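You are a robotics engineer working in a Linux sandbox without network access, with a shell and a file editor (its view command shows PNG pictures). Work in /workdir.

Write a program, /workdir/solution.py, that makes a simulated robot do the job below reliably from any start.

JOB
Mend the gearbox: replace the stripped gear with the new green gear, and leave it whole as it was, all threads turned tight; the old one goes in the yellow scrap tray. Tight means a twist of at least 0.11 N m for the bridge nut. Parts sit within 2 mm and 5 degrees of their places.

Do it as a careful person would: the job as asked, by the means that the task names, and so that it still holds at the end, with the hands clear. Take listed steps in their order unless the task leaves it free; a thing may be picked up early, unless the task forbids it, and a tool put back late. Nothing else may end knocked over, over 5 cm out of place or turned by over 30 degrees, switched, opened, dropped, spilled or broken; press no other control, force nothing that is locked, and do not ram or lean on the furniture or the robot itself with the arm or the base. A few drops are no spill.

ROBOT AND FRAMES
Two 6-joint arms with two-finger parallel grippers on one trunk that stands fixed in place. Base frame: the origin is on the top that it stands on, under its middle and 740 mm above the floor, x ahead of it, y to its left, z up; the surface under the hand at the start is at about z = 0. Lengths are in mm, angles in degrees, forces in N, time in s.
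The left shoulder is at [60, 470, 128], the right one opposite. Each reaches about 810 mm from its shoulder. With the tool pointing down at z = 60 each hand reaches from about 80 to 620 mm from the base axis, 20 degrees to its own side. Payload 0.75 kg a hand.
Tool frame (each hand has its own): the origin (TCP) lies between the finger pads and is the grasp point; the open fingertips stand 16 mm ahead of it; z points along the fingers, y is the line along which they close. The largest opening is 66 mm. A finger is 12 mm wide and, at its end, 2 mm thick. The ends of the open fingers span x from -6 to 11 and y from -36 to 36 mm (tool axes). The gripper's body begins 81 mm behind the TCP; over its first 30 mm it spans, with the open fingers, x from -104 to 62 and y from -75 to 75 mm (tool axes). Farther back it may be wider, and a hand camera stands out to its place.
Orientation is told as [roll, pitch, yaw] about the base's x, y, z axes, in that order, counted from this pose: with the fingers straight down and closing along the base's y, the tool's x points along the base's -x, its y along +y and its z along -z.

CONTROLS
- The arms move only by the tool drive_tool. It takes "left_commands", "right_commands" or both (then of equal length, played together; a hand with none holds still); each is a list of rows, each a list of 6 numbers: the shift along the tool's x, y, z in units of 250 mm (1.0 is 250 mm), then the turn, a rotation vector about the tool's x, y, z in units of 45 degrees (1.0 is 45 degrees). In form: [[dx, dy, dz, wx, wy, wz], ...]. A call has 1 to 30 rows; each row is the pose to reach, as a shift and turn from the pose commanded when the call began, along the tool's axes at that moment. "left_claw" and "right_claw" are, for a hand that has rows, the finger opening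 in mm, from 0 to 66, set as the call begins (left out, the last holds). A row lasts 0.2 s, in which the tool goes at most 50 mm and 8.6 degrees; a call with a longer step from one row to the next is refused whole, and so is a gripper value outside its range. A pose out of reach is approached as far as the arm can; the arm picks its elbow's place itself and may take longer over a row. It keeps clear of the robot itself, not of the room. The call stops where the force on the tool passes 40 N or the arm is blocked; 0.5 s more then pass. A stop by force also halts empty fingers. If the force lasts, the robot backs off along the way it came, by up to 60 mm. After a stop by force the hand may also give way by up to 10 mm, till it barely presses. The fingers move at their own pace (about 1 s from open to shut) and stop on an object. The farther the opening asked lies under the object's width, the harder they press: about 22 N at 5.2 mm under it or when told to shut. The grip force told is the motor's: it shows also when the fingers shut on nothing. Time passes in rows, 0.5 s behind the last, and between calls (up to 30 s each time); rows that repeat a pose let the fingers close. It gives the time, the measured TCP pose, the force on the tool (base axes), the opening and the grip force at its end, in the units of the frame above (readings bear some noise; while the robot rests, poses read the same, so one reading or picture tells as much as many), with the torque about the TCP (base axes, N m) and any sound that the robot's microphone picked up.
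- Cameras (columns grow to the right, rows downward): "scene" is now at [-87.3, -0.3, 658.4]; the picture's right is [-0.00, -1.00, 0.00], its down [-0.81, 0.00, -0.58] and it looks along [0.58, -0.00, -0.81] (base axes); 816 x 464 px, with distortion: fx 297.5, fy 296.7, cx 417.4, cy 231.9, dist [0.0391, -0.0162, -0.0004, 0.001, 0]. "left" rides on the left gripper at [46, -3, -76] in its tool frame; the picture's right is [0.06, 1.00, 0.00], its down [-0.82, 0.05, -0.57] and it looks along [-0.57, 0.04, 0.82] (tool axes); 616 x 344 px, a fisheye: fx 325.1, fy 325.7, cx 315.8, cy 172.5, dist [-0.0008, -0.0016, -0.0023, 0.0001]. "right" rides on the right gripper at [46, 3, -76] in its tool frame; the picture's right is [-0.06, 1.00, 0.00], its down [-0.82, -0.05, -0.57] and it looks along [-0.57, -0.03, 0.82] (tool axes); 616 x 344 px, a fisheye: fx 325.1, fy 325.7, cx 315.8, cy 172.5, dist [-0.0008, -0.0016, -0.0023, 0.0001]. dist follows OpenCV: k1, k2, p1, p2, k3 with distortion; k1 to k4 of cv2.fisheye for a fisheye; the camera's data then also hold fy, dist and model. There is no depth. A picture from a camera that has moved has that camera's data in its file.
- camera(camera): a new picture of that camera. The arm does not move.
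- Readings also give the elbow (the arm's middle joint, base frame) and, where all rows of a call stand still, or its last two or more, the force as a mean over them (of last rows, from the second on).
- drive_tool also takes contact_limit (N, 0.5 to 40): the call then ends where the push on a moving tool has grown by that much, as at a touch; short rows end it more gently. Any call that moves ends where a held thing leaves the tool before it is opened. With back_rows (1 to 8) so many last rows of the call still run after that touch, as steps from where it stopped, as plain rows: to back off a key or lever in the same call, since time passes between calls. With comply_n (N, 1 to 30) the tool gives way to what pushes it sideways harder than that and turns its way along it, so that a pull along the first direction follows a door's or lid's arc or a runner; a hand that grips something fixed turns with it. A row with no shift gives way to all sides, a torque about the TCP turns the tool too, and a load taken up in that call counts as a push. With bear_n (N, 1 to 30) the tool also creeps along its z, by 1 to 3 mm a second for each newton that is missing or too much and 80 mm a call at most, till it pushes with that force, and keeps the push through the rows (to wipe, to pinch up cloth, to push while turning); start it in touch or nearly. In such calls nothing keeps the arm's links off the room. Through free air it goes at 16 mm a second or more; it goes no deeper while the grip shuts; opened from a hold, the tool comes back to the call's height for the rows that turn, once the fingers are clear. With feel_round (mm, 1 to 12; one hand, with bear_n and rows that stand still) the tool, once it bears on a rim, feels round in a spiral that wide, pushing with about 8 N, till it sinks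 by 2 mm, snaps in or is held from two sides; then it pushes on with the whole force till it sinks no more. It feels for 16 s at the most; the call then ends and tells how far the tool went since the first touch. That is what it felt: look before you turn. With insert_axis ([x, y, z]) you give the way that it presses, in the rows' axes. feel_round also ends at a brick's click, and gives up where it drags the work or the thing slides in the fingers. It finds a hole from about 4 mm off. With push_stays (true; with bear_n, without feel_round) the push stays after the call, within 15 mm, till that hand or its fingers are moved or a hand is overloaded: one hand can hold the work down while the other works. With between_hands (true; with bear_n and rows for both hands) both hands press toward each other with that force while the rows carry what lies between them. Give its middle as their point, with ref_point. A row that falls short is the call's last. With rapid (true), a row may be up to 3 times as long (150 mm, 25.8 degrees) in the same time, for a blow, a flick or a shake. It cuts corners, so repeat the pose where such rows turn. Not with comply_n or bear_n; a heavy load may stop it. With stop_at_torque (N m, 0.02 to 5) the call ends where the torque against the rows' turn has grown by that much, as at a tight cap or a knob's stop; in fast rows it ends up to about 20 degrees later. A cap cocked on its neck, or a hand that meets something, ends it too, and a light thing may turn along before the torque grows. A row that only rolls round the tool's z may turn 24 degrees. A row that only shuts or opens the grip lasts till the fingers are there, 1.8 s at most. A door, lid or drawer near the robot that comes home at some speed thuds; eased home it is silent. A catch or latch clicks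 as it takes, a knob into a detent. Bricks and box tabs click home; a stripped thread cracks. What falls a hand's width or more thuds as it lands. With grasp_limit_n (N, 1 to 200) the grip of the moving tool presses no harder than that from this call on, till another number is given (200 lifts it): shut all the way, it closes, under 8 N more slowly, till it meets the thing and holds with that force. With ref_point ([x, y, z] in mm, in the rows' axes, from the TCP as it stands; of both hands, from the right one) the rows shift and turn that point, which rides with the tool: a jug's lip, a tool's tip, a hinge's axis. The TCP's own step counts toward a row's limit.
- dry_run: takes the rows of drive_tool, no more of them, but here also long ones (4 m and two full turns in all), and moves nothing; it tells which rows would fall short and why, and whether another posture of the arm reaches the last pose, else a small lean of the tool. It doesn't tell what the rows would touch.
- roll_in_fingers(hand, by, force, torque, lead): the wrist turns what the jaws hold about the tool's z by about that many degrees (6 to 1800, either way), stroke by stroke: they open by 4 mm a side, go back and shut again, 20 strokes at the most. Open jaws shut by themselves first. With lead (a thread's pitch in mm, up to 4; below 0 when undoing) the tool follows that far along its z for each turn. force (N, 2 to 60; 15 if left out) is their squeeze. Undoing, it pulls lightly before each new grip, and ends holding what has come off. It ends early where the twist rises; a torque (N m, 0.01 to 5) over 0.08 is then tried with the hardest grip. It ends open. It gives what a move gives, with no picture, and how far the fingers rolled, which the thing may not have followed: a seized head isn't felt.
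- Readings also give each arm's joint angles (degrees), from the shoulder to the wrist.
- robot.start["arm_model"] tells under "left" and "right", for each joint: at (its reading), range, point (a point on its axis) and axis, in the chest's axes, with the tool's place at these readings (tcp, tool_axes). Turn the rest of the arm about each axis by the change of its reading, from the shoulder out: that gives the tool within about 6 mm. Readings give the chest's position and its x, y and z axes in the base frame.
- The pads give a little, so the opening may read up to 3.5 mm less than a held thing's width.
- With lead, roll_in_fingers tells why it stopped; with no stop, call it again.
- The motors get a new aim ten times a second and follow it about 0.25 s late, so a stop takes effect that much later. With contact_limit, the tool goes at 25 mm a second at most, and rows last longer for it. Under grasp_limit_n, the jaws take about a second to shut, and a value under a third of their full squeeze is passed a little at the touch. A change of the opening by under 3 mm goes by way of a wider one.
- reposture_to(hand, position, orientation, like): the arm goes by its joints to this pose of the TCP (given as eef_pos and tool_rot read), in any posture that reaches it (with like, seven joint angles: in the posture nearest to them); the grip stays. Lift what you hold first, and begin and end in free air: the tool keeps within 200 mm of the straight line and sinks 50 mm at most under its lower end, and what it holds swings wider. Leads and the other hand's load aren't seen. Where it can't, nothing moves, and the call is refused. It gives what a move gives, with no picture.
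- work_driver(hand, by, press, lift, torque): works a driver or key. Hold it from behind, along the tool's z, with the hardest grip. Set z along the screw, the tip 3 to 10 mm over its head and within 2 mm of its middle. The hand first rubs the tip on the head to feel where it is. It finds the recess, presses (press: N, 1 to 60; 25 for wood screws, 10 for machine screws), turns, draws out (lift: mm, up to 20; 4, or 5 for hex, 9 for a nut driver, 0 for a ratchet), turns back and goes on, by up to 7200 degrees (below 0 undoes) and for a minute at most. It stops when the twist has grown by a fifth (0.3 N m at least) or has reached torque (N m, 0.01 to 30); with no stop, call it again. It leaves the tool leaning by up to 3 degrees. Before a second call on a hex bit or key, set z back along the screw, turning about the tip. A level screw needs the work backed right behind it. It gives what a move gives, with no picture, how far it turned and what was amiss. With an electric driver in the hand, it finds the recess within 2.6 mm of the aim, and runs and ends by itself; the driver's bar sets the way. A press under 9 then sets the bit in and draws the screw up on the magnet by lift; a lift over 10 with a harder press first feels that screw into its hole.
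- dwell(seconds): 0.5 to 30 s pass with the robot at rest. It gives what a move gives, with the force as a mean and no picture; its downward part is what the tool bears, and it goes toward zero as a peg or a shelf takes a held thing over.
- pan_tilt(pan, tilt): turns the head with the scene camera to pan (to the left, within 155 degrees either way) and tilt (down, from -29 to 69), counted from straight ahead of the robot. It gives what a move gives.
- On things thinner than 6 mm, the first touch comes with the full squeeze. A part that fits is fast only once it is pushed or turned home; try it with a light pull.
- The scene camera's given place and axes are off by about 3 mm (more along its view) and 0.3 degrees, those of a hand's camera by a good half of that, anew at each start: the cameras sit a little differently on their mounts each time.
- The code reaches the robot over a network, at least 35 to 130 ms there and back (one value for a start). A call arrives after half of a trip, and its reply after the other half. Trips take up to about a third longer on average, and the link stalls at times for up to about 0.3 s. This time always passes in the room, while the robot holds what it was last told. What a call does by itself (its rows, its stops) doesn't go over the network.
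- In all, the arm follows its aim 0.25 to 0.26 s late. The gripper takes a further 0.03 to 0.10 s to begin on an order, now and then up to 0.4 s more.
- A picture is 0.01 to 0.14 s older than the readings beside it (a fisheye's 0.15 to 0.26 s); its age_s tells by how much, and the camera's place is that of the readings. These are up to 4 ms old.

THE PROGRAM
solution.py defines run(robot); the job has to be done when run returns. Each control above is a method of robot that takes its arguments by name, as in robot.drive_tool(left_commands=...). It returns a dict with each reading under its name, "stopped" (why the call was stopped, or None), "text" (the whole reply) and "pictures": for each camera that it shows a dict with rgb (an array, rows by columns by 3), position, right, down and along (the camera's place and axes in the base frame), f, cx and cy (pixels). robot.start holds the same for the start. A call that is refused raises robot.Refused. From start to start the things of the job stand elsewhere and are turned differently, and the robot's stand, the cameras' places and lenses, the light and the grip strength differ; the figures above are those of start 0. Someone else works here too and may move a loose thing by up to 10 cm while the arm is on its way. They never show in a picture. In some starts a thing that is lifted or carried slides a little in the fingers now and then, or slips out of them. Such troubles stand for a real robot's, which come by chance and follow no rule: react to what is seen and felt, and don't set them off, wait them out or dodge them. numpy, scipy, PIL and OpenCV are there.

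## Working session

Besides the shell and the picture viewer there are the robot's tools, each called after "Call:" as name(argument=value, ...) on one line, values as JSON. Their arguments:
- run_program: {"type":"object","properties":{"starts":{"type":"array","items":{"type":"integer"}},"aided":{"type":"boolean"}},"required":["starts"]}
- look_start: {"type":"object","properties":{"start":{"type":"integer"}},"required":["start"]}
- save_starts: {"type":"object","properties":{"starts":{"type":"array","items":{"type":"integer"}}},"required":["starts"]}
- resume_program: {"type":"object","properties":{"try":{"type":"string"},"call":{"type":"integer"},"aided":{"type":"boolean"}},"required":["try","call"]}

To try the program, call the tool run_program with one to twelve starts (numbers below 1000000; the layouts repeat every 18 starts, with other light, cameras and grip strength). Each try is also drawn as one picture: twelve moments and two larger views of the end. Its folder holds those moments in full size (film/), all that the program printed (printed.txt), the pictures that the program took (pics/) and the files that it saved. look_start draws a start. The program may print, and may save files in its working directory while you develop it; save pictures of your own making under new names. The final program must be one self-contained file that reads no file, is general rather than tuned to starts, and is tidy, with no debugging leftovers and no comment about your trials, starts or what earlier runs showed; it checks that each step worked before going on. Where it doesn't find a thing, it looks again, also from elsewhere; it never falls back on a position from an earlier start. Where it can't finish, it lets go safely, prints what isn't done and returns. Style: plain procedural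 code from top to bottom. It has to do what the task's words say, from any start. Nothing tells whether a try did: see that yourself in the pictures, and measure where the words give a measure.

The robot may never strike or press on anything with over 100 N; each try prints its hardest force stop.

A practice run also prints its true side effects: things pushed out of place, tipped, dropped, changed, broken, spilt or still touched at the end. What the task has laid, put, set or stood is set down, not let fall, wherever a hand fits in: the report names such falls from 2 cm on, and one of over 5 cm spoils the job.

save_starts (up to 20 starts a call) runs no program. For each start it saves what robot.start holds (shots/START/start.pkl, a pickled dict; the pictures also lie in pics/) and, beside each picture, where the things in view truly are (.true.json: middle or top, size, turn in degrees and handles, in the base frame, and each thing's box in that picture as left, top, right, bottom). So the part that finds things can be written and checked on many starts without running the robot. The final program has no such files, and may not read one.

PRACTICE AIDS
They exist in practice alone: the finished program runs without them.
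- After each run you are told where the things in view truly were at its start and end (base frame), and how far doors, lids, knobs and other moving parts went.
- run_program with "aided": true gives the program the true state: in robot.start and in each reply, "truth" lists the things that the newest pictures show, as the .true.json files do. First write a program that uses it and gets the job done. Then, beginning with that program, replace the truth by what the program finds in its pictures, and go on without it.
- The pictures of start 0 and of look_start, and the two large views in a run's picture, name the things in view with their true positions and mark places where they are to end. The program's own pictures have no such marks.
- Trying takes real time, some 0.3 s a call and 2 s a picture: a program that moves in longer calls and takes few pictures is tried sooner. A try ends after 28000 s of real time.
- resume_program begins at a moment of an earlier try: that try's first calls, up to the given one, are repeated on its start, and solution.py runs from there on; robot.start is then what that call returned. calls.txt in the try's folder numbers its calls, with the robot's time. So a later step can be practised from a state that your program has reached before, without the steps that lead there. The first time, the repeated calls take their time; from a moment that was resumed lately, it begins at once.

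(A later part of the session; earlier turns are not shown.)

```bash
cd /workdir && wc -l src/*.py && cat src/d_arm.py
```

```text
   67 src/a_base.py
  154 src/b_shapes.py
  268 src/c_vision.py
  226 src/d_arm.py
  214 src/e_look.py
  513 src/f_job.py
 1442 total
# ---------------------------------------------------------------- the arms

USED = [0, 1, 3, 4, 5, 6]  # the joints that move
PLAY = np.array([.28, .62, .3, .1, .05, .22])  # how far friction holds each joint behind its aim
ROW = np.array([250, 250, 250, 45, 45, 45])


def hear(reply):
    S.now.update(reply)
    for hand, a in S.arm.items():
        a.read = pose(S.now[hand + '_eef_pos'], pointing(*S.now[hand + '_tool_rot']))
    return reply


def meet_arm(hand):
    """An arm's joints and camera. Its error takes a read pose to the true one, its sag to the commanded one."""
    a, model, c = S.arm[hand], S.now['arm_model'][hand], S.now['pictures'][hand]
    chest = pose(S.now['chest position'], from_axes(S.now['chest axes']))
    axes = np.array(model['axis'])[USED] @ chest[:3, :3].T
    a.axes, a.points = axes / norm(axes, axis=1, keepdims=True), apply(chest, np.array(model['point'])[USED])
    a.zero, a.end = np.array(model['at'])[USED], chest @ pose(model['tcp'], from_axes(model['tool_axes']))
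    a.low, a.high = np.array(model['range'])[USED].T
    a.low[2], a.low[5], a.high[5] = 38, -np.inf, np.inf  # the elbow stays bent; the wrist's roll is checked afterwards
    a.aim, a.sag, a.error, a.gain = a.read, np.zeros(6), np.zeros(6), 1.
    a.held, a.way, a.grip, a.steadying, a.sightings = None, None, None, False, []
    develop(c)
    a.told_mount = inv(a.read) @ camera_pose(c)
    a.mount = fit_mount(c, a.told_mount, width(hand))


def angles(hand):
    return np.array(S.now[hand + '_joint angles'])[USED]


def width(hand):
    return S.now[hand + '_grip_width']


def tool(hand):
    """The tool's true pose in the gearbox's frame."""
    return inv(S.box) @ shifted(S.arm[hand].read, S.arm[hand].error)


def as_read(hand, M):
    return shifted(S.box @ M, -S.arm[hand].error)


def doubts(a, read):
    """For each sighting of the gearbox, by how many mm the arm's error at a read pose may differ from that one's."""
    ways = [(gap(seen, read), norm(read[:3, 2] - seen[:3, 2])) for seen, _ in a.sightings]
    return np.array([norm(way[:3]) / 70 + abs(way[5]) / 150 + 5 * tilt + (1.2 if way is ways[-1][0] else 2.1)
                     for way, tilt in ways])


def carried(hand):
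    return tool(hand) @ S.arm[hand].grip


def carrying(hand, M):
    return M @ inv(S.arm[hand].grip)


def forward(a, q):
    """The pose that would be read at these joint angles, and its change with each of them."""
    M, axes, points = np.eye(4), [], []
    for axis, point, angle in zip(a.axes, a.points, q - a.zero):
        axes.append(M[:3, :3] @ axis)
        points.append(apply(M, point))
        R = turn(axis * angle)
        M = M @ pose(point - R @ point, R)
    M = M @ a.end
    return M, np.vstack([np.radians(np.cross(axes, M[:3, 3] - np.array(points))).T, np.array(axes).T])


def joints(a, goal, q):
    """The joint angles that come nearest to a pose, found from q on."""
    weight = np.array([1, 1, 1, 2, 2, 2.])
    for _ in range(40):
        M, J = forward(a, q)
        J, e = J * weight[:, None], gap(M, goal) * weight
        step = np.linalg.solve(J.T @ J + .01 * np.eye(6), J.T @ e)
        J = J * ~((q <= a.low) & (step < 0) | (q >= a.high) & (step > 0))
        step = np.linalg.solve(J.T @ J + .01 * np.eye(6), J.T @ e)
        q = np.clip(q + step / max(1, np.abs(step).max() / 25), a.low, a.high)
        if np.abs(step).max() < .003:
            break
    return q


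def posture(hand, M):
    """The joint angles for a pose in the gearbox's frame, and whether they reach it."""
    a, goal, q = S.arm[hand], as_read(hand, M), S.arm[hand].zero.copy()
    x = a.end[:3, 0]
    q[5] += SIDE[hand] * np.degrees(np.arctan2(cross(x, goal[:3, 0]), x[:2] @ goal[:2, 0]))
    q = joints(a, goal, q)
    q[5] = (q[5] + 180) % 360 - 180
    return q, norm(gap(forward(a, q)[0], goal)) < 1 and abs(q[5]) < 169


def lose(name, M):
    S.at[name] = pose((*M[:2, 3], BOARD_TOP)) @ PARTS[name].lying
    S.fitted.discard(name)
    S.lost.add(name)


def play(hand, rows, aim, claw=None, **more):
    """Play rows that end at aim, and notice a stop or the loss of what the hand holds."""
    a = S.arm[hand]
    more[hand + '_commands'] = (np.array(rows) / ROW).tolist()
    if claw is not None:
        more[hand + '_claw'] = float(claw)
    try:
        stopped = hear(S.robot.drive_tool(**more))['stopped']
    except S.robot.Refused as why:
        raise Setback('a move of the %s hand was refused: %s' % (hand, why))
    a.aim = shifted(a.read, a.sag) if stopped else aim
    if stopped and a.held and 'stop_at_torque' not in more:
        hear(S.robot.dwell(seconds=1))
    if a.held and width(hand) < a.way.width * .6:
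        name, a.held = a.held, None
        lose(name, carried(hand))
        play(hand, np.zeros((3, 6)), a.aim, a.way.opening)
        raise Setback('the %s slipped out of the fingers' % name)
    return stopped


def drive(hand, poses, claw=None):
    start = inv(S.arm[hand].aim)
    stopped = play(hand, [gap(np.eye(4), start @ M) for M in poses], poses[-1], claw)
    if stopped:
        raise Setback('the %s hand was stopped: %s' % (hand, stopped))


def move(hand, goal, pace=25, hold=1, touch=False):
    """Go straight to a pose, leading each joint by its play. Unless it touches something, learn the sag from it."""
    a, goal, q = S.arm[hand], as_read(hand, goal), angles(hand)
    M, way = a.read, gap(a.read, goal)
    pull = gap(M, a.aim) - a.sag
    n = min(29 - hold, int(max(norm(way[:3]) / pace, norm((way - pull)[:3]) / 25, norm(way[3:]) / 6)) + 1)
    model, J = forward(a, q)
    lag = np.clip(np.linalg.lstsq(J, pull, rcond=1e-3)[0], -PLAY, PLAY)
    pull, poses = pull - J @ lag, []
    for t in np.arange(1, n + 1) / n:
        before, q = q, q + np.linalg.lstsq(J, gap(forward(a, q)[0], shifted(model, way * t)), rcond=1e-3)[0]
        J, lag = forward(a, q)[1], np.clip(lag + (q - before) * PLAY / .06, -PLAY, PLAY)
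        poses.append(shifted(shifted(M, way * t), a.sag + J @ lag + pull * (1 - t)))
    drive(hand, poses + poses[-1:] * hold)
    if not touch:
        a.sag += .35 * gap(a.read, goal).clip(-4, 4)


def settle(hand, goal, near=.6, tries=4):
    """Move again until the tool is near a pose. Where something keeps it off, that is not taken for sag."""
    sag = S.arm[hand].sag.copy()
    for _ in range(tries):
        if norm(gap(tool(hand), goal) / [1, 1, 2, 1.2, 1.2, 1.2]) > near:
            move(hand, goal)
    for _ in range(4):
        if norm(gap(tool(hand), goal)[:3]) > 4 and S.now[hand + '_ft_force'][2] < 4:
            move(hand, goal)
    if norm(gap(tool(hand), goal)[:3]) > 5:
        S.arm[hand].sag = sag
        raise Setback('something is in the way of the %s hand' % hand)


def fingers(hand, opening):
    """Open or shut the fingers, with the arm at ease where it is."""
    a = S.arm[hand]
    drive(hand, [shifted(a.read, a.sag)] * 2, opening)
    for _ in range(3):
        if abs(width(hand) - opening) > 2 and (opening or S.now[hand + '_finger_force'] < 10):
            drive(hand, [a.aim] * 2)


def spin(hand, angle, rise=0., pace=22, **more):
    """Roll the downward tool, anticlockwise as seen from above."""
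    n = int(abs(angle) / pace) + 1
    rows = np.outer(np.arange(1, n + 1) / n, [0, 0, -rise, 0, 0, -angle])
    return play(hand, rows, S.arm[hand].aim @ pose(rows[-1, :3], turn(rows[-1, 3:])), **more)


def sweep(a, q0, q1, step):
    """The read poses on the way between two postures, at most step mm and step / 5 degrees apart."""
    poses = [forward(a, q)[0] for q in np.linspace(q0, q1, 13)]
    longest = max(max(norm(d[:3]), 5 * norm(d[3:])) for d in map(gap, poses, poses[1:]))
    return [forward(a, q)[0] for q in np.linspace(q0, q1, int(12 * longest / step) + 2)]


def travel(hand, goal, opening=None):
    """Go up, across and down to a pose, as low as the things on the way allow, or else where there is most room."""
    a = S.arm[hand]
    if a.steadying:  # a stop of the other hand may have changed this one's aim
        move(hand, raised(tool(hand), 25), touch=True)
        a.aim, a.steadying = shifted(a.read, a.sag), False
    if a.sightings:  # expect the error that was seen in like postures
        weights = doubts(a, as_read(hand, goal)) ** -6
        a.error = np.average([error for _, error in a.sightings], 0, weights)
    opening = None if a.held else opening
    start, around, routes = tool(hand), things(hand) + [(BOARD, np.eye(4))], []
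    points = hand_points(max(width(hand), opening or 0))
    if a.held:
        points = np.vstack([points, apply(a.grip, underside(HANGING[a.held]))])
    for height in max(start[2, 3], goal[2, 3]) + np.arange(0, 130, 12):
        q0, q1 = (posture(hand, raised(M, height - M[2, 3]))[0] for M in (start, goal))
        q1[5] = q1[5].clip(-169, 169)
        way = [inv(S.box) @ shifted(M, a.error) for M in sweep(a, q0, q1, 10)]
        room = clearance(np.array([apply(M, points) for M in way]), around)
        routes.append((room + height / 20, height, way[0], q1))
        if room > 12:
            break
    _, height, top, q1 = max(routes)
    if height > start[2, 3] + 1:
        move(hand, top, hold=0)
    poses = [shifted(M, a.sag) for M in sweep(a, angles(hand), q1, 33)]
    for i in range(0, len(poses), 24):
        drive(hand, poses[i:i + 24], opening)
    if opening and abs(width(hand) - opening) > 2:
        fingers(hand, opening)
    q, reached = posture(hand, goal)
    move(hand, goal if reached else inv(S.box) @ shifted(forward(a, q)[0], a.error))


def rest(hand):
    goal = inv(S.box) @ pose((250, 330 * SIDE[hand], 200), pointing(0, 0, 0))
    if norm(gap(tool(hand), goal)) > 30:
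        travel(hand, goal)
```

```bash
cd /workdir && cat src/f_job.py
```

```text
# ---------------------------------------------------------------- picking up and setting down

def askew(hand):
    """By what angle the held part has tipped in the fingers."""
    return np.degrees(np.arccos(min(1, (S.arm[hand].way.grasp @ S.arm[hand].grip)[2, 2])))


def grasp_for(hand, name, M, way):
    """Of the poses that are the same to a part lying at M, the one that the hand grasps best; None if there is none."""
    points, around, ranked = hand_points(way.opening), things(hand, name), []
    for angle in PARTS[name].spins:
        G = spun(M, angle) @ way.grasp
        room = clearance(np.array([apply(raised(G, z), points) for z in (0, 12, 25, 50)]), around)
        q, reached = posture(hand, raised(G, 45)) if room > 3 and abs(G[2, 1]) < .55 else (None, False)
        if reached:
            awry = norm(gap(facing(hand), spun(M, angle))[3:])
            ranked.append((awry / 12 + abs(q[5] - angles(hand)[5]) / 40 - min(room, 12), angle))
    return spun(M, min(ranked)[1]) if ranked else None


def free_spot(hand, wish, taker):
    """The place on the board nearest to the wish where the held part is out of the way and the taker can grasp it."""
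    name, way = S.arm[hand].held, S.arm[hand].way
    part, around = PARTS[name], things(hand, name) + S.blocked
    places = [(x, y) for x in (-108, -88, 88, 108, 128) for y in range(-260, 261, 20)]
    for room, takers in ((22, [taker]), (10, [taker]), (10, [])):
        for place in sorted(places, key=lambda p: np.hypot(p[0] - wish[0], p[1] - wish[1])):
            M = pose((*place, BOARD_TOP)) @ part.lying
            if clearance(apply(M, underside(part.shape)), around) > room:
                M = grasp_for(hand, name, M, way)
                if M is not None and all(grasp_for(h, name, M, part) is not None for h in takers):
                    return M
    raise Setback('there is no room for the ' + name)


def take(hand, name, way):
    """Shut the fingers on a part."""
    a = S.arm[hand]
    fingers(hand, 0)
    if not way.width - 5 < width(hand) < way.width + 4:
        fingers(hand, min(66, way.width + 10))
        raise Setback('the fingers did not get hold of the ' + name)
    a.held, a.way, a.grip = name, way, inv(tool(hand)) @ S.at.pop(name)
    S.fitted.discard(name)


def let_go(hand, opening):
    a = S.arm[hand]
    S.at[a.held], a.held = carried(hand), None
    fingers(hand, opening)


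def pick(hand, name, way):
    """Pick up a part that lies on the board."""
    for _ in range(4):
        if name in S.lost:
            search(hand, name)
        M = grasp_for(hand, name, S.at[name], way)
        if M is None:
            raise Setback('the %s hand cannot get at the %s' % (hand, name))
        S.at[name] = M
        travel(hand, raised(M @ way.grasp, 45), way.opening)
        if not spot(hand, photograph(hand), name):
            S.lost.add(name)
        elif norm(gap(M, S.at[name]) * [1, 1, 1, 0, 0, 1]) < 15:
            settle(hand, raised(S.at[name] @ way.grasp, 22), 1.5)
            if locate(hand, photograph(hand), name, [S.at[name]], 15):
                break
    else:
        raise Setback('the %s does not show clearly' % name)
    settle(hand, raised(S.at[name] @ way.grasp, 15), 1)
    move(hand, S.at[name] @ way.grasp, 6)
    if not locate(hand, photograph(hand), name, [S.at[name]], 8):
        raise Setback('the %s is not between the fingers' % name)
    settle(hand, S.at[name] @ way.grasp, 1.2, 3)
    take(hand, name, way)
    move(hand, raised(tool(hand), 25), 8)
    inspect(hand, photograph(hand))


def back_out(hand, z, why):
    name = S.arm[hand].held
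    move(hand, raised(tool(hand), z - carried(hand)[2, 3]), 3, touch=True)
    raise Setback('the %s %s' % (name, why))


def set_down(hand, M):
    """Set the held part down at a pose; gives a picture of it there."""
    name, way = S.arm[hand].held, S.arm[hand].way
    travel(hand, raised(carrying(hand, M), 30))
    inspect(hand, photograph(hand))
    settle(hand, raised(carrying(hand, M), 12), 1.5)
    move(hand, raised(carrying(hand, M), -2), 3, 2, touch=True)
    if carried(hand)[2, 3] > M[2, 3] + 8:
        back_out(hand, M[2, 3] + 30, 'meets something where it is to lie')
    let_go(hand, min(way.opening, width(hand) + 13))
    move(hand, raised(tool(hand), 35), 12)
    c = photograph(hand)
    if not spot(hand, c, name):
        S.lost.add(name)
    return c


def park(hand, wish, taker):
    """Set the held part down on the board. A place where that fails is not tried again."""
    M = free_spot(hand, wish, taker)
    S.blocked.append((PARTS[S.arm[hand].held].shape, M))
    set_down(hand, M)
    S.blocked.pop()


def bring_near(name, hand='right'):
    """Where a hand cannot grasp a part as it has to, move the part, by any grasp of either hand, to where it can."""
    part = PARTS[name]
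    if name in S.lost:
        search(hand, name)
    if name in S.at and grasp_for(hand, name, S.at[name], part) is None:
        rest(OTHER[hand])
        able = [(h, way) for way in [part] + part.spare for h in (hand, OTHER[hand])
                if grasp_for(h, name, S.at[name], way) is not None]
        if not able:
            S.lost.add(name)
            raise Setback('neither hand can get at the ' + name)
        h, way = able[0]
        rest(OTHER[h])
        pick(h, name, way)
    for h, a in S.arm.items():
        if a.held and (h != hand or a.way is not part or askew(h) > 6):
            park(h, (-88, -S.box[1, 3]), hand)
    if not S.arm[OTHER[hand]].steadying:
        rest(OTHER[hand])


# ---------------------------------------------------------------- work on the gearbox

PITCH, STROKE = .8, 300
THREAD_TOP = 90  # the height of a nut that is just on its thread
SWING = 115  # the tool's height at which open fingers clear the bridge's ribs
NUT_OPENING = 26.5
# Offsets for the left hand to try a part at over a pin. They favour the shoulder's side: a sinking hand drifts outward.
SPIRAL = np.array([(r * np.sin(2.4 * i - 2.8) - .3, r * np.cos(2.4 * i - 2.8) + .6)
                   for i, r in enumerate([0, *np.linspace(1.5, 3.2, 12)])])


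def over_seat(name, z, x=0, y=0, yaw=0):
    part = PARTS[name]
    return pose((x, part.seat[1] + y, z), turn([0, 0, yaw])) @ facing(part.hand)


def fit(name, z):
    S.at[name] = over_seat(name, z)
    S.fitted.add(name)


def leave(hand, z, opening):
    """Leave the held part on the gearbox."""
    name = S.arm[hand].held
    let_go(hand, opening)
    fit(name, z)


def steady(hand):
    """Press the frame down at this hand's end, with the open fingertips on its plate."""
    a = S.arm[hand]
    if a.steadying and S.now[hand + '_ft_force'][2] > 4:
        return
    get_bearings(hand)
    leaning = facing(hand) @ pose((0, -92, 0), turn([50, 0, 0]) @ pointing(0, 0, 90))
    travel(hand, pose((0, 25 * SIDE[hand], 135)) @ leaning, 42)
    watch(hand)
    settle(hand, raised(leaning, 115), 2)
    settle(hand, raised(leaning, 84), 2)
    watch(hand)
    settle(hand, raised(leaning, 80), 1.2)
    move(hand, raised(leaning, 61), 3, touch=True)
    a.steadying = True
    if not 65 < tool(hand)[2, 3] < 78:
        travel(hand, raised(leaning, 135))
        raise Setback('the %s hand did not come to rest on the frame' % hand)


def come_over(hand, G, opening):
    """Bring the open fingers round a part of the gearbox."""
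    get_bearings(hand)
    travel(hand, raised(G, 28), opening)
    watch(hand)
    settle(hand, raised(G, 16), 1.5)
    watch(hand)
    settle(hand, raised(G, 14), 1)
    move(hand, G, 6)
    settle(hand, G, .9)


def come_over_nut(hand, name):
    come_over(hand, over_seat(name, SWING - PARTS[name].grasp[2, 3]) @ PARTS[name].grasp, NUT_OPENING)


def centre(hand, name, z, near):
    """Stand the tool upright over a nut, turned as it is."""
    R = tool(hand)[:3, :3]
    settle(hand, pose((*PARTS[name].seat[:2], z), turn(np.degrees(np.cross(R[:, 2], [0, 0, -1]))) @ R), near)


def stroke(hand, name, way, pace=20, **more):
    """Swing the open fingers back, take the nut and turn it: way 1 undoes it. Tells whether the twist stopped it."""
    part, z = PARTS[name], S.at[name][2, 3]
    centre(hand, name, SWING, 1.6)
    spin(hand, -way * STROKE / 2 - SIDE[hand] * angles(hand)[5])
    centre(hand, name, SWING, 1.5)
    centre(hand, name, z + part.grasp[2, 3], 1.1)
    fingers(hand, 0)
    if abs(width(hand) - part.width) > 4:
        if width(hand) < part.width / 2:
            lose(name, S.at[name])
        fingers(hand, NUT_OPENING)
        raise Setback('the fingers did not get hold of the ' + name)
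    start = angles(hand)[5]
    stopped = spin(hand, way * STROKE, way * PITCH * STROKE / 360, pace, **more)
    z += way * PITCH * abs(angles(hand)[5] - start) / 360
    fit(name, np.clip(z, part.seat[2], THREAD_TOP))
    return stopped


def unscrew(hand, name):
    come_over_nut(hand, name)
    for strokes in (int((THREAD_TOP + .7 - S.at[name][2, 3]) / PITCH * 360 / STROKE) + 1, 2, 2):
        for _ in range(strokes):
            if width(hand) < NUT_OPENING - 3:
                fingers(hand, NUT_OPENING)
            stroke(hand, name, 1)
        G = tool(hand)
        take(hand, name, PARTS[name])
        move(hand, raised(G, 7), 2, 2, touch=True)
        sight(hand, photograph(hand))
        if carried(hand)[2, 3] > THREAD_TOP + 3:
            move(hand, raised(tool(hand), 12), 5)
            return
        move(hand, G, 2, touch=True)
        leave(hand, THREAD_TOP, NUT_OPENING)
    raise Setback('the %s does not come off' % name)


def take_on_seat(hand, name):
    come_over(hand, over_seat(name, S.at[name][2, 3]) @ PARTS[name].grasp, PARTS[name].opening)
    take(hand, name, PARTS[name])


def look_on_seat(hand, name):
    """See whether a part that has gone missing over its seat has come to lie on it."""
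    part, old = PARTS[name], S.at[name]
    travel(hand, over_seat(name, part.seat[2] + 35) @ part.grasp, 66)
    c = photograph(hand)
    for z in part.seat[2] + np.array([0, 6, 12]):
        if locate(hand, c, name, [over_seat(name, z)], 10) and norm(S.at[name][:2, 3] - part.seat[:2]) < 5:
            return fit(name, THREAD_TOP if 'nut' in name else max(S.at[name][2, 3], part.seat[2] + 1))
        lose(name, old)


def fetch(hand, name):
    """Get a part into a hand, from the gearbox or the board."""
    part = PARTS[name]
    if name in S.lost and hand == part.hand and norm(S.at[name][:2, 3] - part.seat[:2]) < 15:
        look_on_seat(hand, name)
    if name in S.fitted:
        steady(OTHER[hand])
        if 'nut' in name:
            return unscrew(hand, name)
        take_on_seat(hand, name)
        move(hand, raised(tool(hand), (132 if name == 'bridge' else 98) - carried(hand)[2, 3]), 3)
        return watch(hand)
    bring_near(name, hand)
    if not S.arm[hand].held:
        pick(hand, name, part)


def take_off(name):
    """Take a part off the gearbox and set it down on the board."""
    hand = PARTS[name].hand
    fetch(hand, name)
    wish = {'bridge': (88, -40), 'old gear': (-88, -S.box[1, 3])}.get(name, (-88, 140 * SIDE[hand]))
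    park(hand, wish, 'left' if name == 'old gear' else hand)


def lower(hand, z, *offset):
    """Lower the held part toward a height over its seat, pressing lightly at most; tells the height that it gets to."""
    while True:
        before = carried(hand)[2, 3]
        move(hand, carrying(hand, over_seat(S.arm[hand].held, max(z, before - 12), *offset)), 2, 2, touch=True)
        if z >= before - 12 or carried(hand)[2, 3] > before - 6:
            return carried(hand)[2, 3]


def line_up(hand, z, *offset):
    M = over_seat(S.arm[hand].held, z, *offset)
    settle(hand, carrying(hand, M), 1.2)
    watch(hand)
    settle(hand, carrying(hand, M))


def feel_in(hand, blocked, depth):
    """Try the held part at one offset after another, till it sinks below the height at which a pin's top blocks it."""
    name = S.arm[hand].held
    for i, offset in enumerate(SPIRAL * [1, SIDE[hand]]):
        above = carrying(hand, over_seat(name, blocked + 3.5, *offset))
        if i:
            move(hand, above, 3, touch=True)
            settle(hand, above, .8, 2)
        z = lower(hand, blocked - depth, *offset)
        if z < blocked - .35 * depth or z < blocked - 1 and lower(hand, z - depth, *offset) < blocked - .35 * depth:
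            return offset
    back_out(hand, blocked + 8, 'does not go on')


def bring_over(name, height):
    hand = PARTS[name].hand
    fetch(hand, name)
    steady(OTHER[hand])
    get_bearings(hand)
    travel(hand, carrying(hand, over_seat(name, height)))
    watch(hand)
    if askew(hand) > 10:
        raise Setback('the %s has tipped in the fingers' % name)


def fit_gear(name):
    part, hand = PARTS[name], PARTS[name].hand
    bring_over(name, 103)
    line_up(hand, PIN_TOP + 5)
    feel_in(hand, PIN_TOP - .5, 9)
    for yaw in (0, 4, -4, 8, -8, 0):
        if lower(hand, PLATE_TOP - 4, 0, 0, yaw) < PLATE_TOP + 3:
            leave(hand, PLATE_TOP, part.opening)
            move(hand, raised(tool(hand), 45), 10)
            return watch(hand)
    back_out(hand, 98, 'does not mesh')


def twist_pulley(hand, high, angle):
    """Turn the white gear by its pulley and press it down, so that its teeth find their gaps."""
    come_over(hand, grasp((0, WHITE_Y, PULLEY_SEAT + high + 10), 0), 44)
    fingers(hand, 0)
    spin(hand, angle, pace=2)
    move(hand, raised(tool(hand), -high - 3), 2, touch=True)
    fingers(hand, 44)


def rock(hand):
    """Nudge the bridge to either side with loose fingers, so that an end that rests on its stud drops on."""
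    G = over_seat('bridge', PILLAR_TOP + 4) @ PARTS['bridge'].grasp
    for x in (0, -5, 5, -5, 0):
        move(hand, pose((x, 0, 0)) @ G, 1.5, touch=True)


def guide_white_gear(hand):
    """Lower the hanging white gear on to its pin, without pressing: where it misses, its pulley is seen to ride up."""
    for offset in SPIRAL * [1, SIDE[hand]]:
        line_up(hand, 123, *offset)
        settle(hand, carrying(hand, over_seat('bridge', 113.5, *offset)), .8, 3)
        if rise(hand, photograph(hand), HANGING['bridge'][3:5], PLATE, carried(hand)) < 3:
            if lower(hand, 102.5, *offset) < 107:
                return
            break
        move(hand, raised(tool(hand), 10), 2)  # straight up, since a pull to the side may prise the pulley off
    back_out(hand, 128, 'does not go on')


def fit_bridge(name):
    """Put the bridge on. Where it stays high, the white gear stands on the new one, or else an end on its stud."""
    part, hand = PARTS[name], PARTS[name].hand
    bring_over(name, 134)
    guide_white_gear(hand)
    line_up(hand, STUD_TOP + 4)
    lower(hand, PILLAR_TOP - 6, *feel_in(hand, STUD_TOP, 9))
    for twist in (6, -12, 18, -12, 6):
        leave(hand, PILLAR_TOP + 1, 31)
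        if end_rise() > 5:
            rock(hand)
        travel(hand, over_seat(name, 108) @ part.grasp, 66)
        c, seat = photograph(hand), over_seat(name, PILLAR_TOP)
        pulley, right_end = rise(hand, c, SHAFT[:2], PLATE, seat), rise(hand, c, PLATE, SHAFT, seat)
        if max(pulley, right_end, end_rise() - 2) < 3.5:
            return fit(name, PILLAR_TOP)
        if pulley > 3.5 and right_end < 11:
            twist_pulley(hand, pulley, twist)
        take_on_seat(hand, name)
        lower(hand, PILLAR_TOP - 6)
    back_out(hand, 132, 'does not come down on its pillars')


def screw_on(name):
    part, hand = PARTS[name], PARTS[name].hand
    if name in S.fitted:
        steady(OTHER[hand])
        come_over_nut(hand, name)
    else:
        bring_over(name, 107)
        line_up(hand, STUD_TOP + 5)
        feel_in(hand, STUD_TOP + .3, 6)
        if lower(hand, THREAD_TOP - 4) > THREAD_TOP + 3 or norm(carried(hand)[:2, 3] - part.seat[:2]) > 3.7:
            back_out(hand, STUD_TOP + 8, 'is beside its stud')
        leave(hand, THREAD_TOP, NUT_OPENING)
        centre(hand, name, SWING + 5, 1.6)
        watch(hand)
    for _ in range(12):
        near_seat = S.at[name][2, 3] < part.seat[2] + 1.2
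        if not stroke(hand, name, -1, 10.5 if near_seat else 20, stop_at_torque=.15):
            fingers(hand, NUT_OPENING)
            continue
        for _ in range(8):
            spin(hand, -2.5, pace=2)
            if S.now[hand + '_moment'][2] > .3:
                break
        tight = S.now[hand + '_moment'][2] > .22 and S.at[name][2, 3] < part.seat[2] + 2
        drive(hand, [S.arm[hand].aim] * 3, NUT_OPENING)
        if tight:
            return move(hand, raised(tool(hand), 22), 10)
        steady(OTHER[hand])
    raise Setback('the %s does not get tight' % name)


def scrap(name):
    """Set the old gear down in the tray."""
    hand = 'left'
    rest('right')
    for thing in sorted(S.lost & {name, 'tray'}):
        search(hand, thing)
    if name in S.at and np.abs(apply(inv(S.at['tray']), S.at[name][:3, 3])[:2]).max() < 32:
        return
    fetch(hand, name)
    for _ in range(3):
        x, y = S.at['tray'][:2, 3]
        travel(hand, carrying(hand, pose((x, y - 45, 85)) @ facing(hand)))
        if not spot(hand, photograph(hand), 'tray'):
            search(hand, 'tray')
        if norm(S.at['tray'][:2, 3] - [x, y]) < 15:
            break
    M = pose((*S.at['tray'][:2, 3], BOARD_TOP + 4)) @ facing(hand)
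    if not on_yellow(hand, set_down(hand, M), M):
        S.lost.add('tray')
        raise Setback('the %s does not show in the tray' % name)


# ---------------------------------------------------------------- the job

def begin(robot):
    S.robot, S.now, S.arm = robot, {}, {hand: SimpleNamespace() for hand in SIDE}
    S.box, S.scene_eye, S.at, S.fitted, S.lost, S.blocked = np.eye(4), None, {}, set(), set(), []
    for name in ('old gear', 'bridge', 'left nut', 'right nut'):
        fit(name, PARTS[name].seat[2])
    hear(robot.start)
    for hand in SIDE:
        meet_arm(hand)


def find_things():
    """Find the gearbox with the head's camera, if need be with the arms aside and the head turned; then the rest."""
    if S.scene_eye is None and not survey(S.robot.start['pictures']['scene']):
        for hand in SIDE:
            move(hand, pose((250, 330 * SIDE[hand], 250), pointing(0, 0, 0)))
        for pan, tilt in ((0, 54), (0, 42), (20, 54), (-20, 54)):
            hear(S.robot.pan_tilt(pan=pan, tilt=tilt))
            if survey(S.robot.camera(camera='scene')['pictures']['scene']):
                break
        else:
            raise Setback('the gearbox is nowhere to be seen')
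    rest('left')
    if 'tray' in S.lost:
        search('left', 'tray')
    bring_near('new gear')


def clear_away():
    """Set down whatever the hands still hold and take them out of the way, the steadying one last."""
    for hand in sorted(SIDE, key=lambda h: S.arm[h].steadying):
        for _ in range(3):
            try:
                if S.arm[hand].held:
                    park(hand, (-88, 60 * SIDE[hand]), hand)
                rest(hand)
                break
            except Setback as why:
                print('Setback:', why)


def succeeds(step, *args):
    for _ in range(7):
        try:
            step(*args)
            return True
        except Setback as why:
            print('Setback:', why)
    return False


STEPS = [('find the things', find_things),
         ('take the left nut off', take_off, 'left nut'),
         ('take the right nut off', take_off, 'right nut'),
         ('take the bridge off', take_off, 'bridge'),
         ('take the old gear off', take_off, 'old gear'),
         ('put the new gear on', fit_gear, 'new gear'),
         ('put the bridge back', fit_bridge, 'bridge'),
         ('screw the right nut tight', screw_on, 'right nut'),
         ('screw the left nut tight', screw_on, 'left nut'),
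         ('put the old gear in the tray', scrap, 'old gear')]


def run(robot):
    begin(robot)
    for i, (_, *step) in enumerate(STEPS):
        if not succeeds(*step):
            print('Not done:', ', '.join(words for words, *_ in STEPS[i:]))
            break
    clear_away()
```

```bash
cd /workdir && cat src/a_base.py src/b_shapes.py
```

```text
"""Mend the gearbox: undo the nuts, lift the bridge off, swap the gear, build it up again and scrap the old gear.

Poses are 4 x 4 matrices in mm, angles are in degrees. The gearbox's own frame has its origin on the table under
the gearbox's middle, y toward the motor end and z up. A part's frame has its origin in the middle of its underside.
"""
from types import SimpleNamespace

import cv2
import numpy as np

inv, norm = np.linalg.inv, np.linalg.norm
S = SimpleNamespace()  # what the program knows of the robot and the things


class Setback(Exception):
    """A step did not work out."""


# ---------------------------------------------------------------- poses

def turn(v):
    return cv2.Rodrigues(np.radians(np.array(v, float)))[0]


def rotvec(R):
    return np.degrees(cv2.Rodrigues(np.ascontiguousarray(R))[0].ravel())


def pose(p=(0, 0, 0), R=np.eye(3)):
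    M = np.eye(4)
    M[:3, :3], M[:3, 3] = R, p
    return M


def apply(M, P):
    return np.asarray(P, float) @ M[:3, :3].T + M[:3, 3]


def gap(A, B):
    """The shift and turn, in the outer frame's axes, that take A to B."""
    return np.r_[B[:3, 3] - A[:3, 3], rotvec(B[:3, :3] @ A[:3, :3].T)]


def shifted(M, d):
    return pose(M[:3, 3] + d[:3], turn(d[3:]) @ M[:3, :3])


def raised(M, z):
    return pose((0, 0, z)) @ M


def spun(M, angle):
    return M @ pose(R=turn([0, 0, angle]))


def pointing(roll, pitch, yaw):
    return turn([0, 0, yaw]) @ turn([0, pitch, 0]) @ turn([roll, 0, 0]) @ np.diag([-1., 1, -1])


def from_axes(axes):
    return turn(rotvec(np.array(axes, float).T))


def cross(a, b):
    return a[..., 0] * b[..., 1] - a[..., 1] * b[..., 0]


# ---------------------------------------------------------------- the things, as stacks of coloured prisms

PALETTE = {'board': (190, 172, 140), 'wood': (160, 125, 80), 'frame': (66, 62, 62), 'red': (150, 32, 24),
           'brass': (135, 92, 24), 'blue': (30, 58, 120), 'green': (30, 90, 36), 'brown': (100, 64, 36),
           'black': (36, 32, 30), 'yellow': (185, 130, 8), 'hole': (12, 14, 10)}
COLOURS = list(PALETTE)


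def ring(r, x=0, y=0, n=24):
    t = np.arange(n) * 2 * np.pi / n
    return np.c_[x + r * np.cos(t), y + r * np.sin(t)]


def rect(x0, x1, y0, y1):
    return np.array([[x0, y0], [x1, y0], [x1, y1], [x0, y1]], float)


def wheel():
    tooth = np.array([[21.65, -1.4], [25.7, -.5], [25.7, .5], [21.65, 1.4]])
    return np.vstack([tooth @ turn([0, 0, 7.5 + 15 * i])[:2, :2].T for i in range(24)])


def prism(colour, z0, z1, *loops, sharp=True):
    """Without a colour, a prism only hides what is behind it. The edges of sharp ones are looked for in pictures."""
    a = np.vstack(loops)
    lo, hi = a.min(0), a.max(0)
    return SimpleNamespace(colour=COLOURS.index(colour) if colour else -1, z=np.array([z0, z1], float), corner=a,
                           ahead=np.vstack([np.roll(l, -1, 0) - l for l in loops]),
                           behind=np.vstack([l - np.roll(l, 1, 0) for l in loops]),
                           lo=lo, hi=hi, round=norm(2 * a - lo - hi, axis=1).max() < 1.2 * (hi - lo).min(),
                           sharp=sharp and bool(colour))


def moved(shape, by, sharp=True):
    return [SimpleNamespace(**{**vars(p), 'z': p.z + by[2], 'corner': p.corner + by[:2], 'lo': p.lo + by[:2],
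                               'hi': p.hi + by[:2], 'sharp': p.sharp and sharp}) for p in shape]


def gear(colour):
    return [prism(colour, 0, 8, ring(7), sharp=False), prism(colour, 8, 16, wheel()),
            prism(colour, 16, 24, ring(9), sharp=False), prism('hole', 24, 24.05, ring(2.6, n=12))]


def bridge(rise):
    """The white gear and its pulley come off with the bridge. They hang in it, or rise in it where they are borne."""
    holes = [ring(2.7, 0, y, 12) for y in (-STUD_Y, GEAR_Y, BLUE_Y, STUD_Y)]
    shaft = moved(PULLEY, (0, 0, 4)) + [prism(None, -18, -10, ring(26)), prism(None, -34, 4, ring(7))]
    return [prism('red', 0, 4, rect(-13, 13, -102, 102), *holes),
            prism('red', 4, 14, rect(-13, -10, -18, 70), rect(10, 13, -18, 70)),
            prism('hole', 0, .1, *holes, sharp=False)] + moved(shaft, (0, WHITE_Y, rise))


def grasp(point, lean, roll=0):
    """The tool's pose that has a point between its pads, closing along x with the camera on the y side."""
    R = turn([0, roll, 0]) @ turn([lean, 0, 0]) @ pointing(0, 0, -90)
    return pose(np.array(point) - R @ [1 if lean else 0, 0, 9], R)


def spare(grasp, opening, width):
    return SimpleNamespace(grasp=grasp, opening=opening, width=width)


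BOARD_TOP, PLATE_TOP, PILLAR_TOP, PIN_TOP, PULLEY_SEAT, STUD_TOP = 18, 54, 81, 85, 92, 95
BLUE_Y, GEAR_Y, WHITE_Y, STUD_Y = 27.3, -7.1, -41.5, 90
BOARD = [prism('board', 0, BOARD_TOP, rect(-145, 175, -340, 340), sharp=False)]
# The rim round the frame, the leaflet and three pegs.
FIXTURES = [prism('wood', 18, 26, rect(-39, 39, -110, 110), rect(-33, 33, -104, 104), sharp=False),
            prism(None, 18, 19, rect(-33, 33, -104, 104)),
            *[prism(None, 0, z, rect(x, 400, -240, 240)) for x, z in ((186, 50), (212, 120), (250, 270))],
            *[prism(None, 18, 32, ring(3, x, -190, 12)) for x in (-45, 30, 105)]]
FRAME = [prism('frame', 50, PLATE_TOP, rect(-32, 32, -103, 103)),
         prism('frame', 18, 50, rect(-32, 32, -103, -97), rect(-32, 32, 97, 103)),
         prism(None, PLATE_TOP, 64, ring(12, 0, 62)), prism(None, PLATE_TOP, 62, ring(26, 0, BLUE_Y)),
         prism(None, 62, 70, ring(12, 0, BLUE_Y)),
         *[prism(None, PLATE_TOP, PIN_TOP, ring(2.5, 0, y, 6)) for y in (BLUE_Y, GEAR_Y, WHITE_Y)],
         *[prism('brass', PLATE_TOP, PILLAR_TOP, ring(5.2, 0, y, 12)) for y in (-STUD_Y, STUD_Y)],
         *[prism(None, PILLAR_TOP, STUD_TOP, ring(2.5, 0, y, 6)) for y in (-STUD_Y, STUD_Y)]]
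NUT = [prism('brass', 0, 3, ring(5), sharp=False), prism('brass', 3, 12, ring(10), ring(2.6, n=12))]
PULLEY = [prism('black', 11, 13, ring(15)), prism(None, 0, 11, ring(14.8))]
TRAY_EDGE = np.vstack([ring(10, 45 * x, 45 * y, 12)[np.arange(4) + 3 * i - 12]
                       for i, (x, y) in enumerate([(1, 1), (-1, 1), (-1, -1), (1, -1)])])
TRAY = [prism('yellow', 0, 22, TRAY_EDGE, TRAY_EDGE * .95), prism('yellow', 0, 4, TRAY_EDGE, sharp=False)]

# The left hand as it steadies the frame.
STEADYING = [prism(None, 54, 130, rect(-50, -19, 76, 150), rect(19, 50, 76, 150)),
             prism(None, 85, 300, rect(-78, 78, 130, 330)), prism(None, 195, 300, rect(-26, 26, 85, 140)),
             prism(None, 62, 100, rect(-16, 16, 150, 210))]

SIDE = {'left': 1, 'right': -1}
OTHER = {'left': 'right', 'right': 'left'}
# A part's own grasp fits it to the gearbox; its spare ones get it out of a tight place or set it upright.
# spins: turns that leave it as it was; phases: turns to try when looking for it; middle, area: its patch from above
GEAR_WAYS = dict(seat=(0, GEAR_Y, PLATE_TOP), hand='right', grasp=grasp((0, 0, 12), 15), opening=66, width=49,
                 spare=[spare(grasp((0, 0, 26), lean), 36, 21.5) for lean in (15, -10)],
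                 spins=range(0, 360, 15), phases=(0, -5, 5), lying=pose(), middle=12, area=1600)
NUT_WAYS = dict(shape=NUT, colour='brass', grasp=spun(grasp((0, 0, 12), 0), 180), opening=34, width=18.3,
                spare=[spare(spun(grasp((0, 0, 12.5), lean), 180), 27, 18.3) for lean in (0, 20)],
                spins=range(0, 360, 15), phases=(0,), lying=pose(), middle=8, area=330)
PARTS = {
    'old gear': SimpleNamespace(shape=gear('brown'), colour='brown', **GEAR_WAYS),
    'new gear': SimpleNamespace(shape=gear('green'), colour='green', **GEAR_WAYS),
    'left nut': SimpleNamespace(seat=(0, STUD_Y, 85), hand='left', **NUT_WAYS),
    'right nut': SimpleNamespace(seat=(0, -STUD_Y, 85), hand='right', **NUT_WAYS),
    'bridge': SimpleNamespace(shape=bridge(7), colour='red', seat=(0, 0, PILLAR_TOP), hand='right',
                              grasp=grasp((0, -9, 5), 15), opening=44, width=25.3,
                              spare=[spare(pose(R=turn([0, 0, a])) @ grasp((0, y, 7), 15), 35, 25.3)
                                     for a, y in ((0, -9), (0, 15), (180, -15))]
                              + [spare(grasp((0, 0, 7), 15, roll), 44, 28) for roll in (-28, 28)],
                              spins=(0,), phases=(0,), lying=pose((0, 0, 18.2), turn([-10.2, 0, 0])),
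                              middle=24, area=4600),
    'tray': SimpleNamespace(shape=TRAY, colour='yellow', phases=(0,), lying=pose(), middle=12, area=10000)}
# The bridge lies on the white gear's hub, or else tipped on to that gear's rim.
TIPPED = {'bridge': [pose((-5 * side, 0, 20.2), turn([-6.7, 0, 0]) @ turn([0, 41 * side, 0])) for side in (1, -1)]}
PLATE, SHAFT = bridge(7)[:3], bridge(7)[3:]
HANGING = {**{name: part.shape for name, part in PARTS.items()}, 'bridge': bridge(0)}
# The edge of a finger that the hand's camera sees, from the finger's inner face.
FINGER = np.array([[15.6, 18.65, -20], [8.73, .26, 17], [-1.02, -.13, 16], [-21.93, 5.76, -40]])


def hand_points(width):
    fingers = [(x, side * (width / 2 + y), z)
               for z, x0, x1, thick in ((17, -6, 11, 3), (0, -8, 12, 10), (-20, -15, 16, 19), (-50, -26, 25, 32))
               for x in (x0, (x0 + x1) / 2, x1) for y in (0, thick) for side in (1, -1)]
    rail = [(x, y, -81) for x in (-32, 0, 32) for y in np.linspace(-75, 75, 7)]
    block = [(x, y, z) for x in (-104, -80, -55) for y in (-24, 0, 24) for z in (-81, -125)]
    camera = [(x, y, z) for x in (35, 62) for y in (-14, 14) for z in (-62, -95)]
    return np.array(fingers + rail + block + camera, float)


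def rim_points(p, step):
    """Points along a prism's sides, about a step apart, with the direction of the side at each."""
    length = norm(p.ahead, axis=1)
    n = np.ceil(length / step).astype(int)
    i = np.repeat(np.arange(len(n)), n)
    along = (np.arange(n.sum()) - np.repeat(n.cumsum() - n, n) + .5) / n[i]
    return p.corner[i] + along[:, None] * p.ahead[i], p.ahead[i] / length[i, None]


def underside(shape):
    return np.vstack([np.insert(rim_points(p, 8)[0], 2, p.z[0], 1) for p in shape])


def clearance(points, things):
    """How far the points stay from the things."""
    least = np.inf
    for shape, M in things:
        Q = apply(inv(M), points)
        for p in shape:
            out, half = np.abs(Q[..., :2] - (p.lo + p.hi) / 2), (p.hi - p.lo) / 2
            beside = norm(out, axis=-1) - half[0] if p.round else (out - half).max(-1)
            least = min(least, np.maximum(beside, np.abs(Q[..., 2] - p.z.mean()) - np.ptp(p.z) / 2).min())
    return least
```

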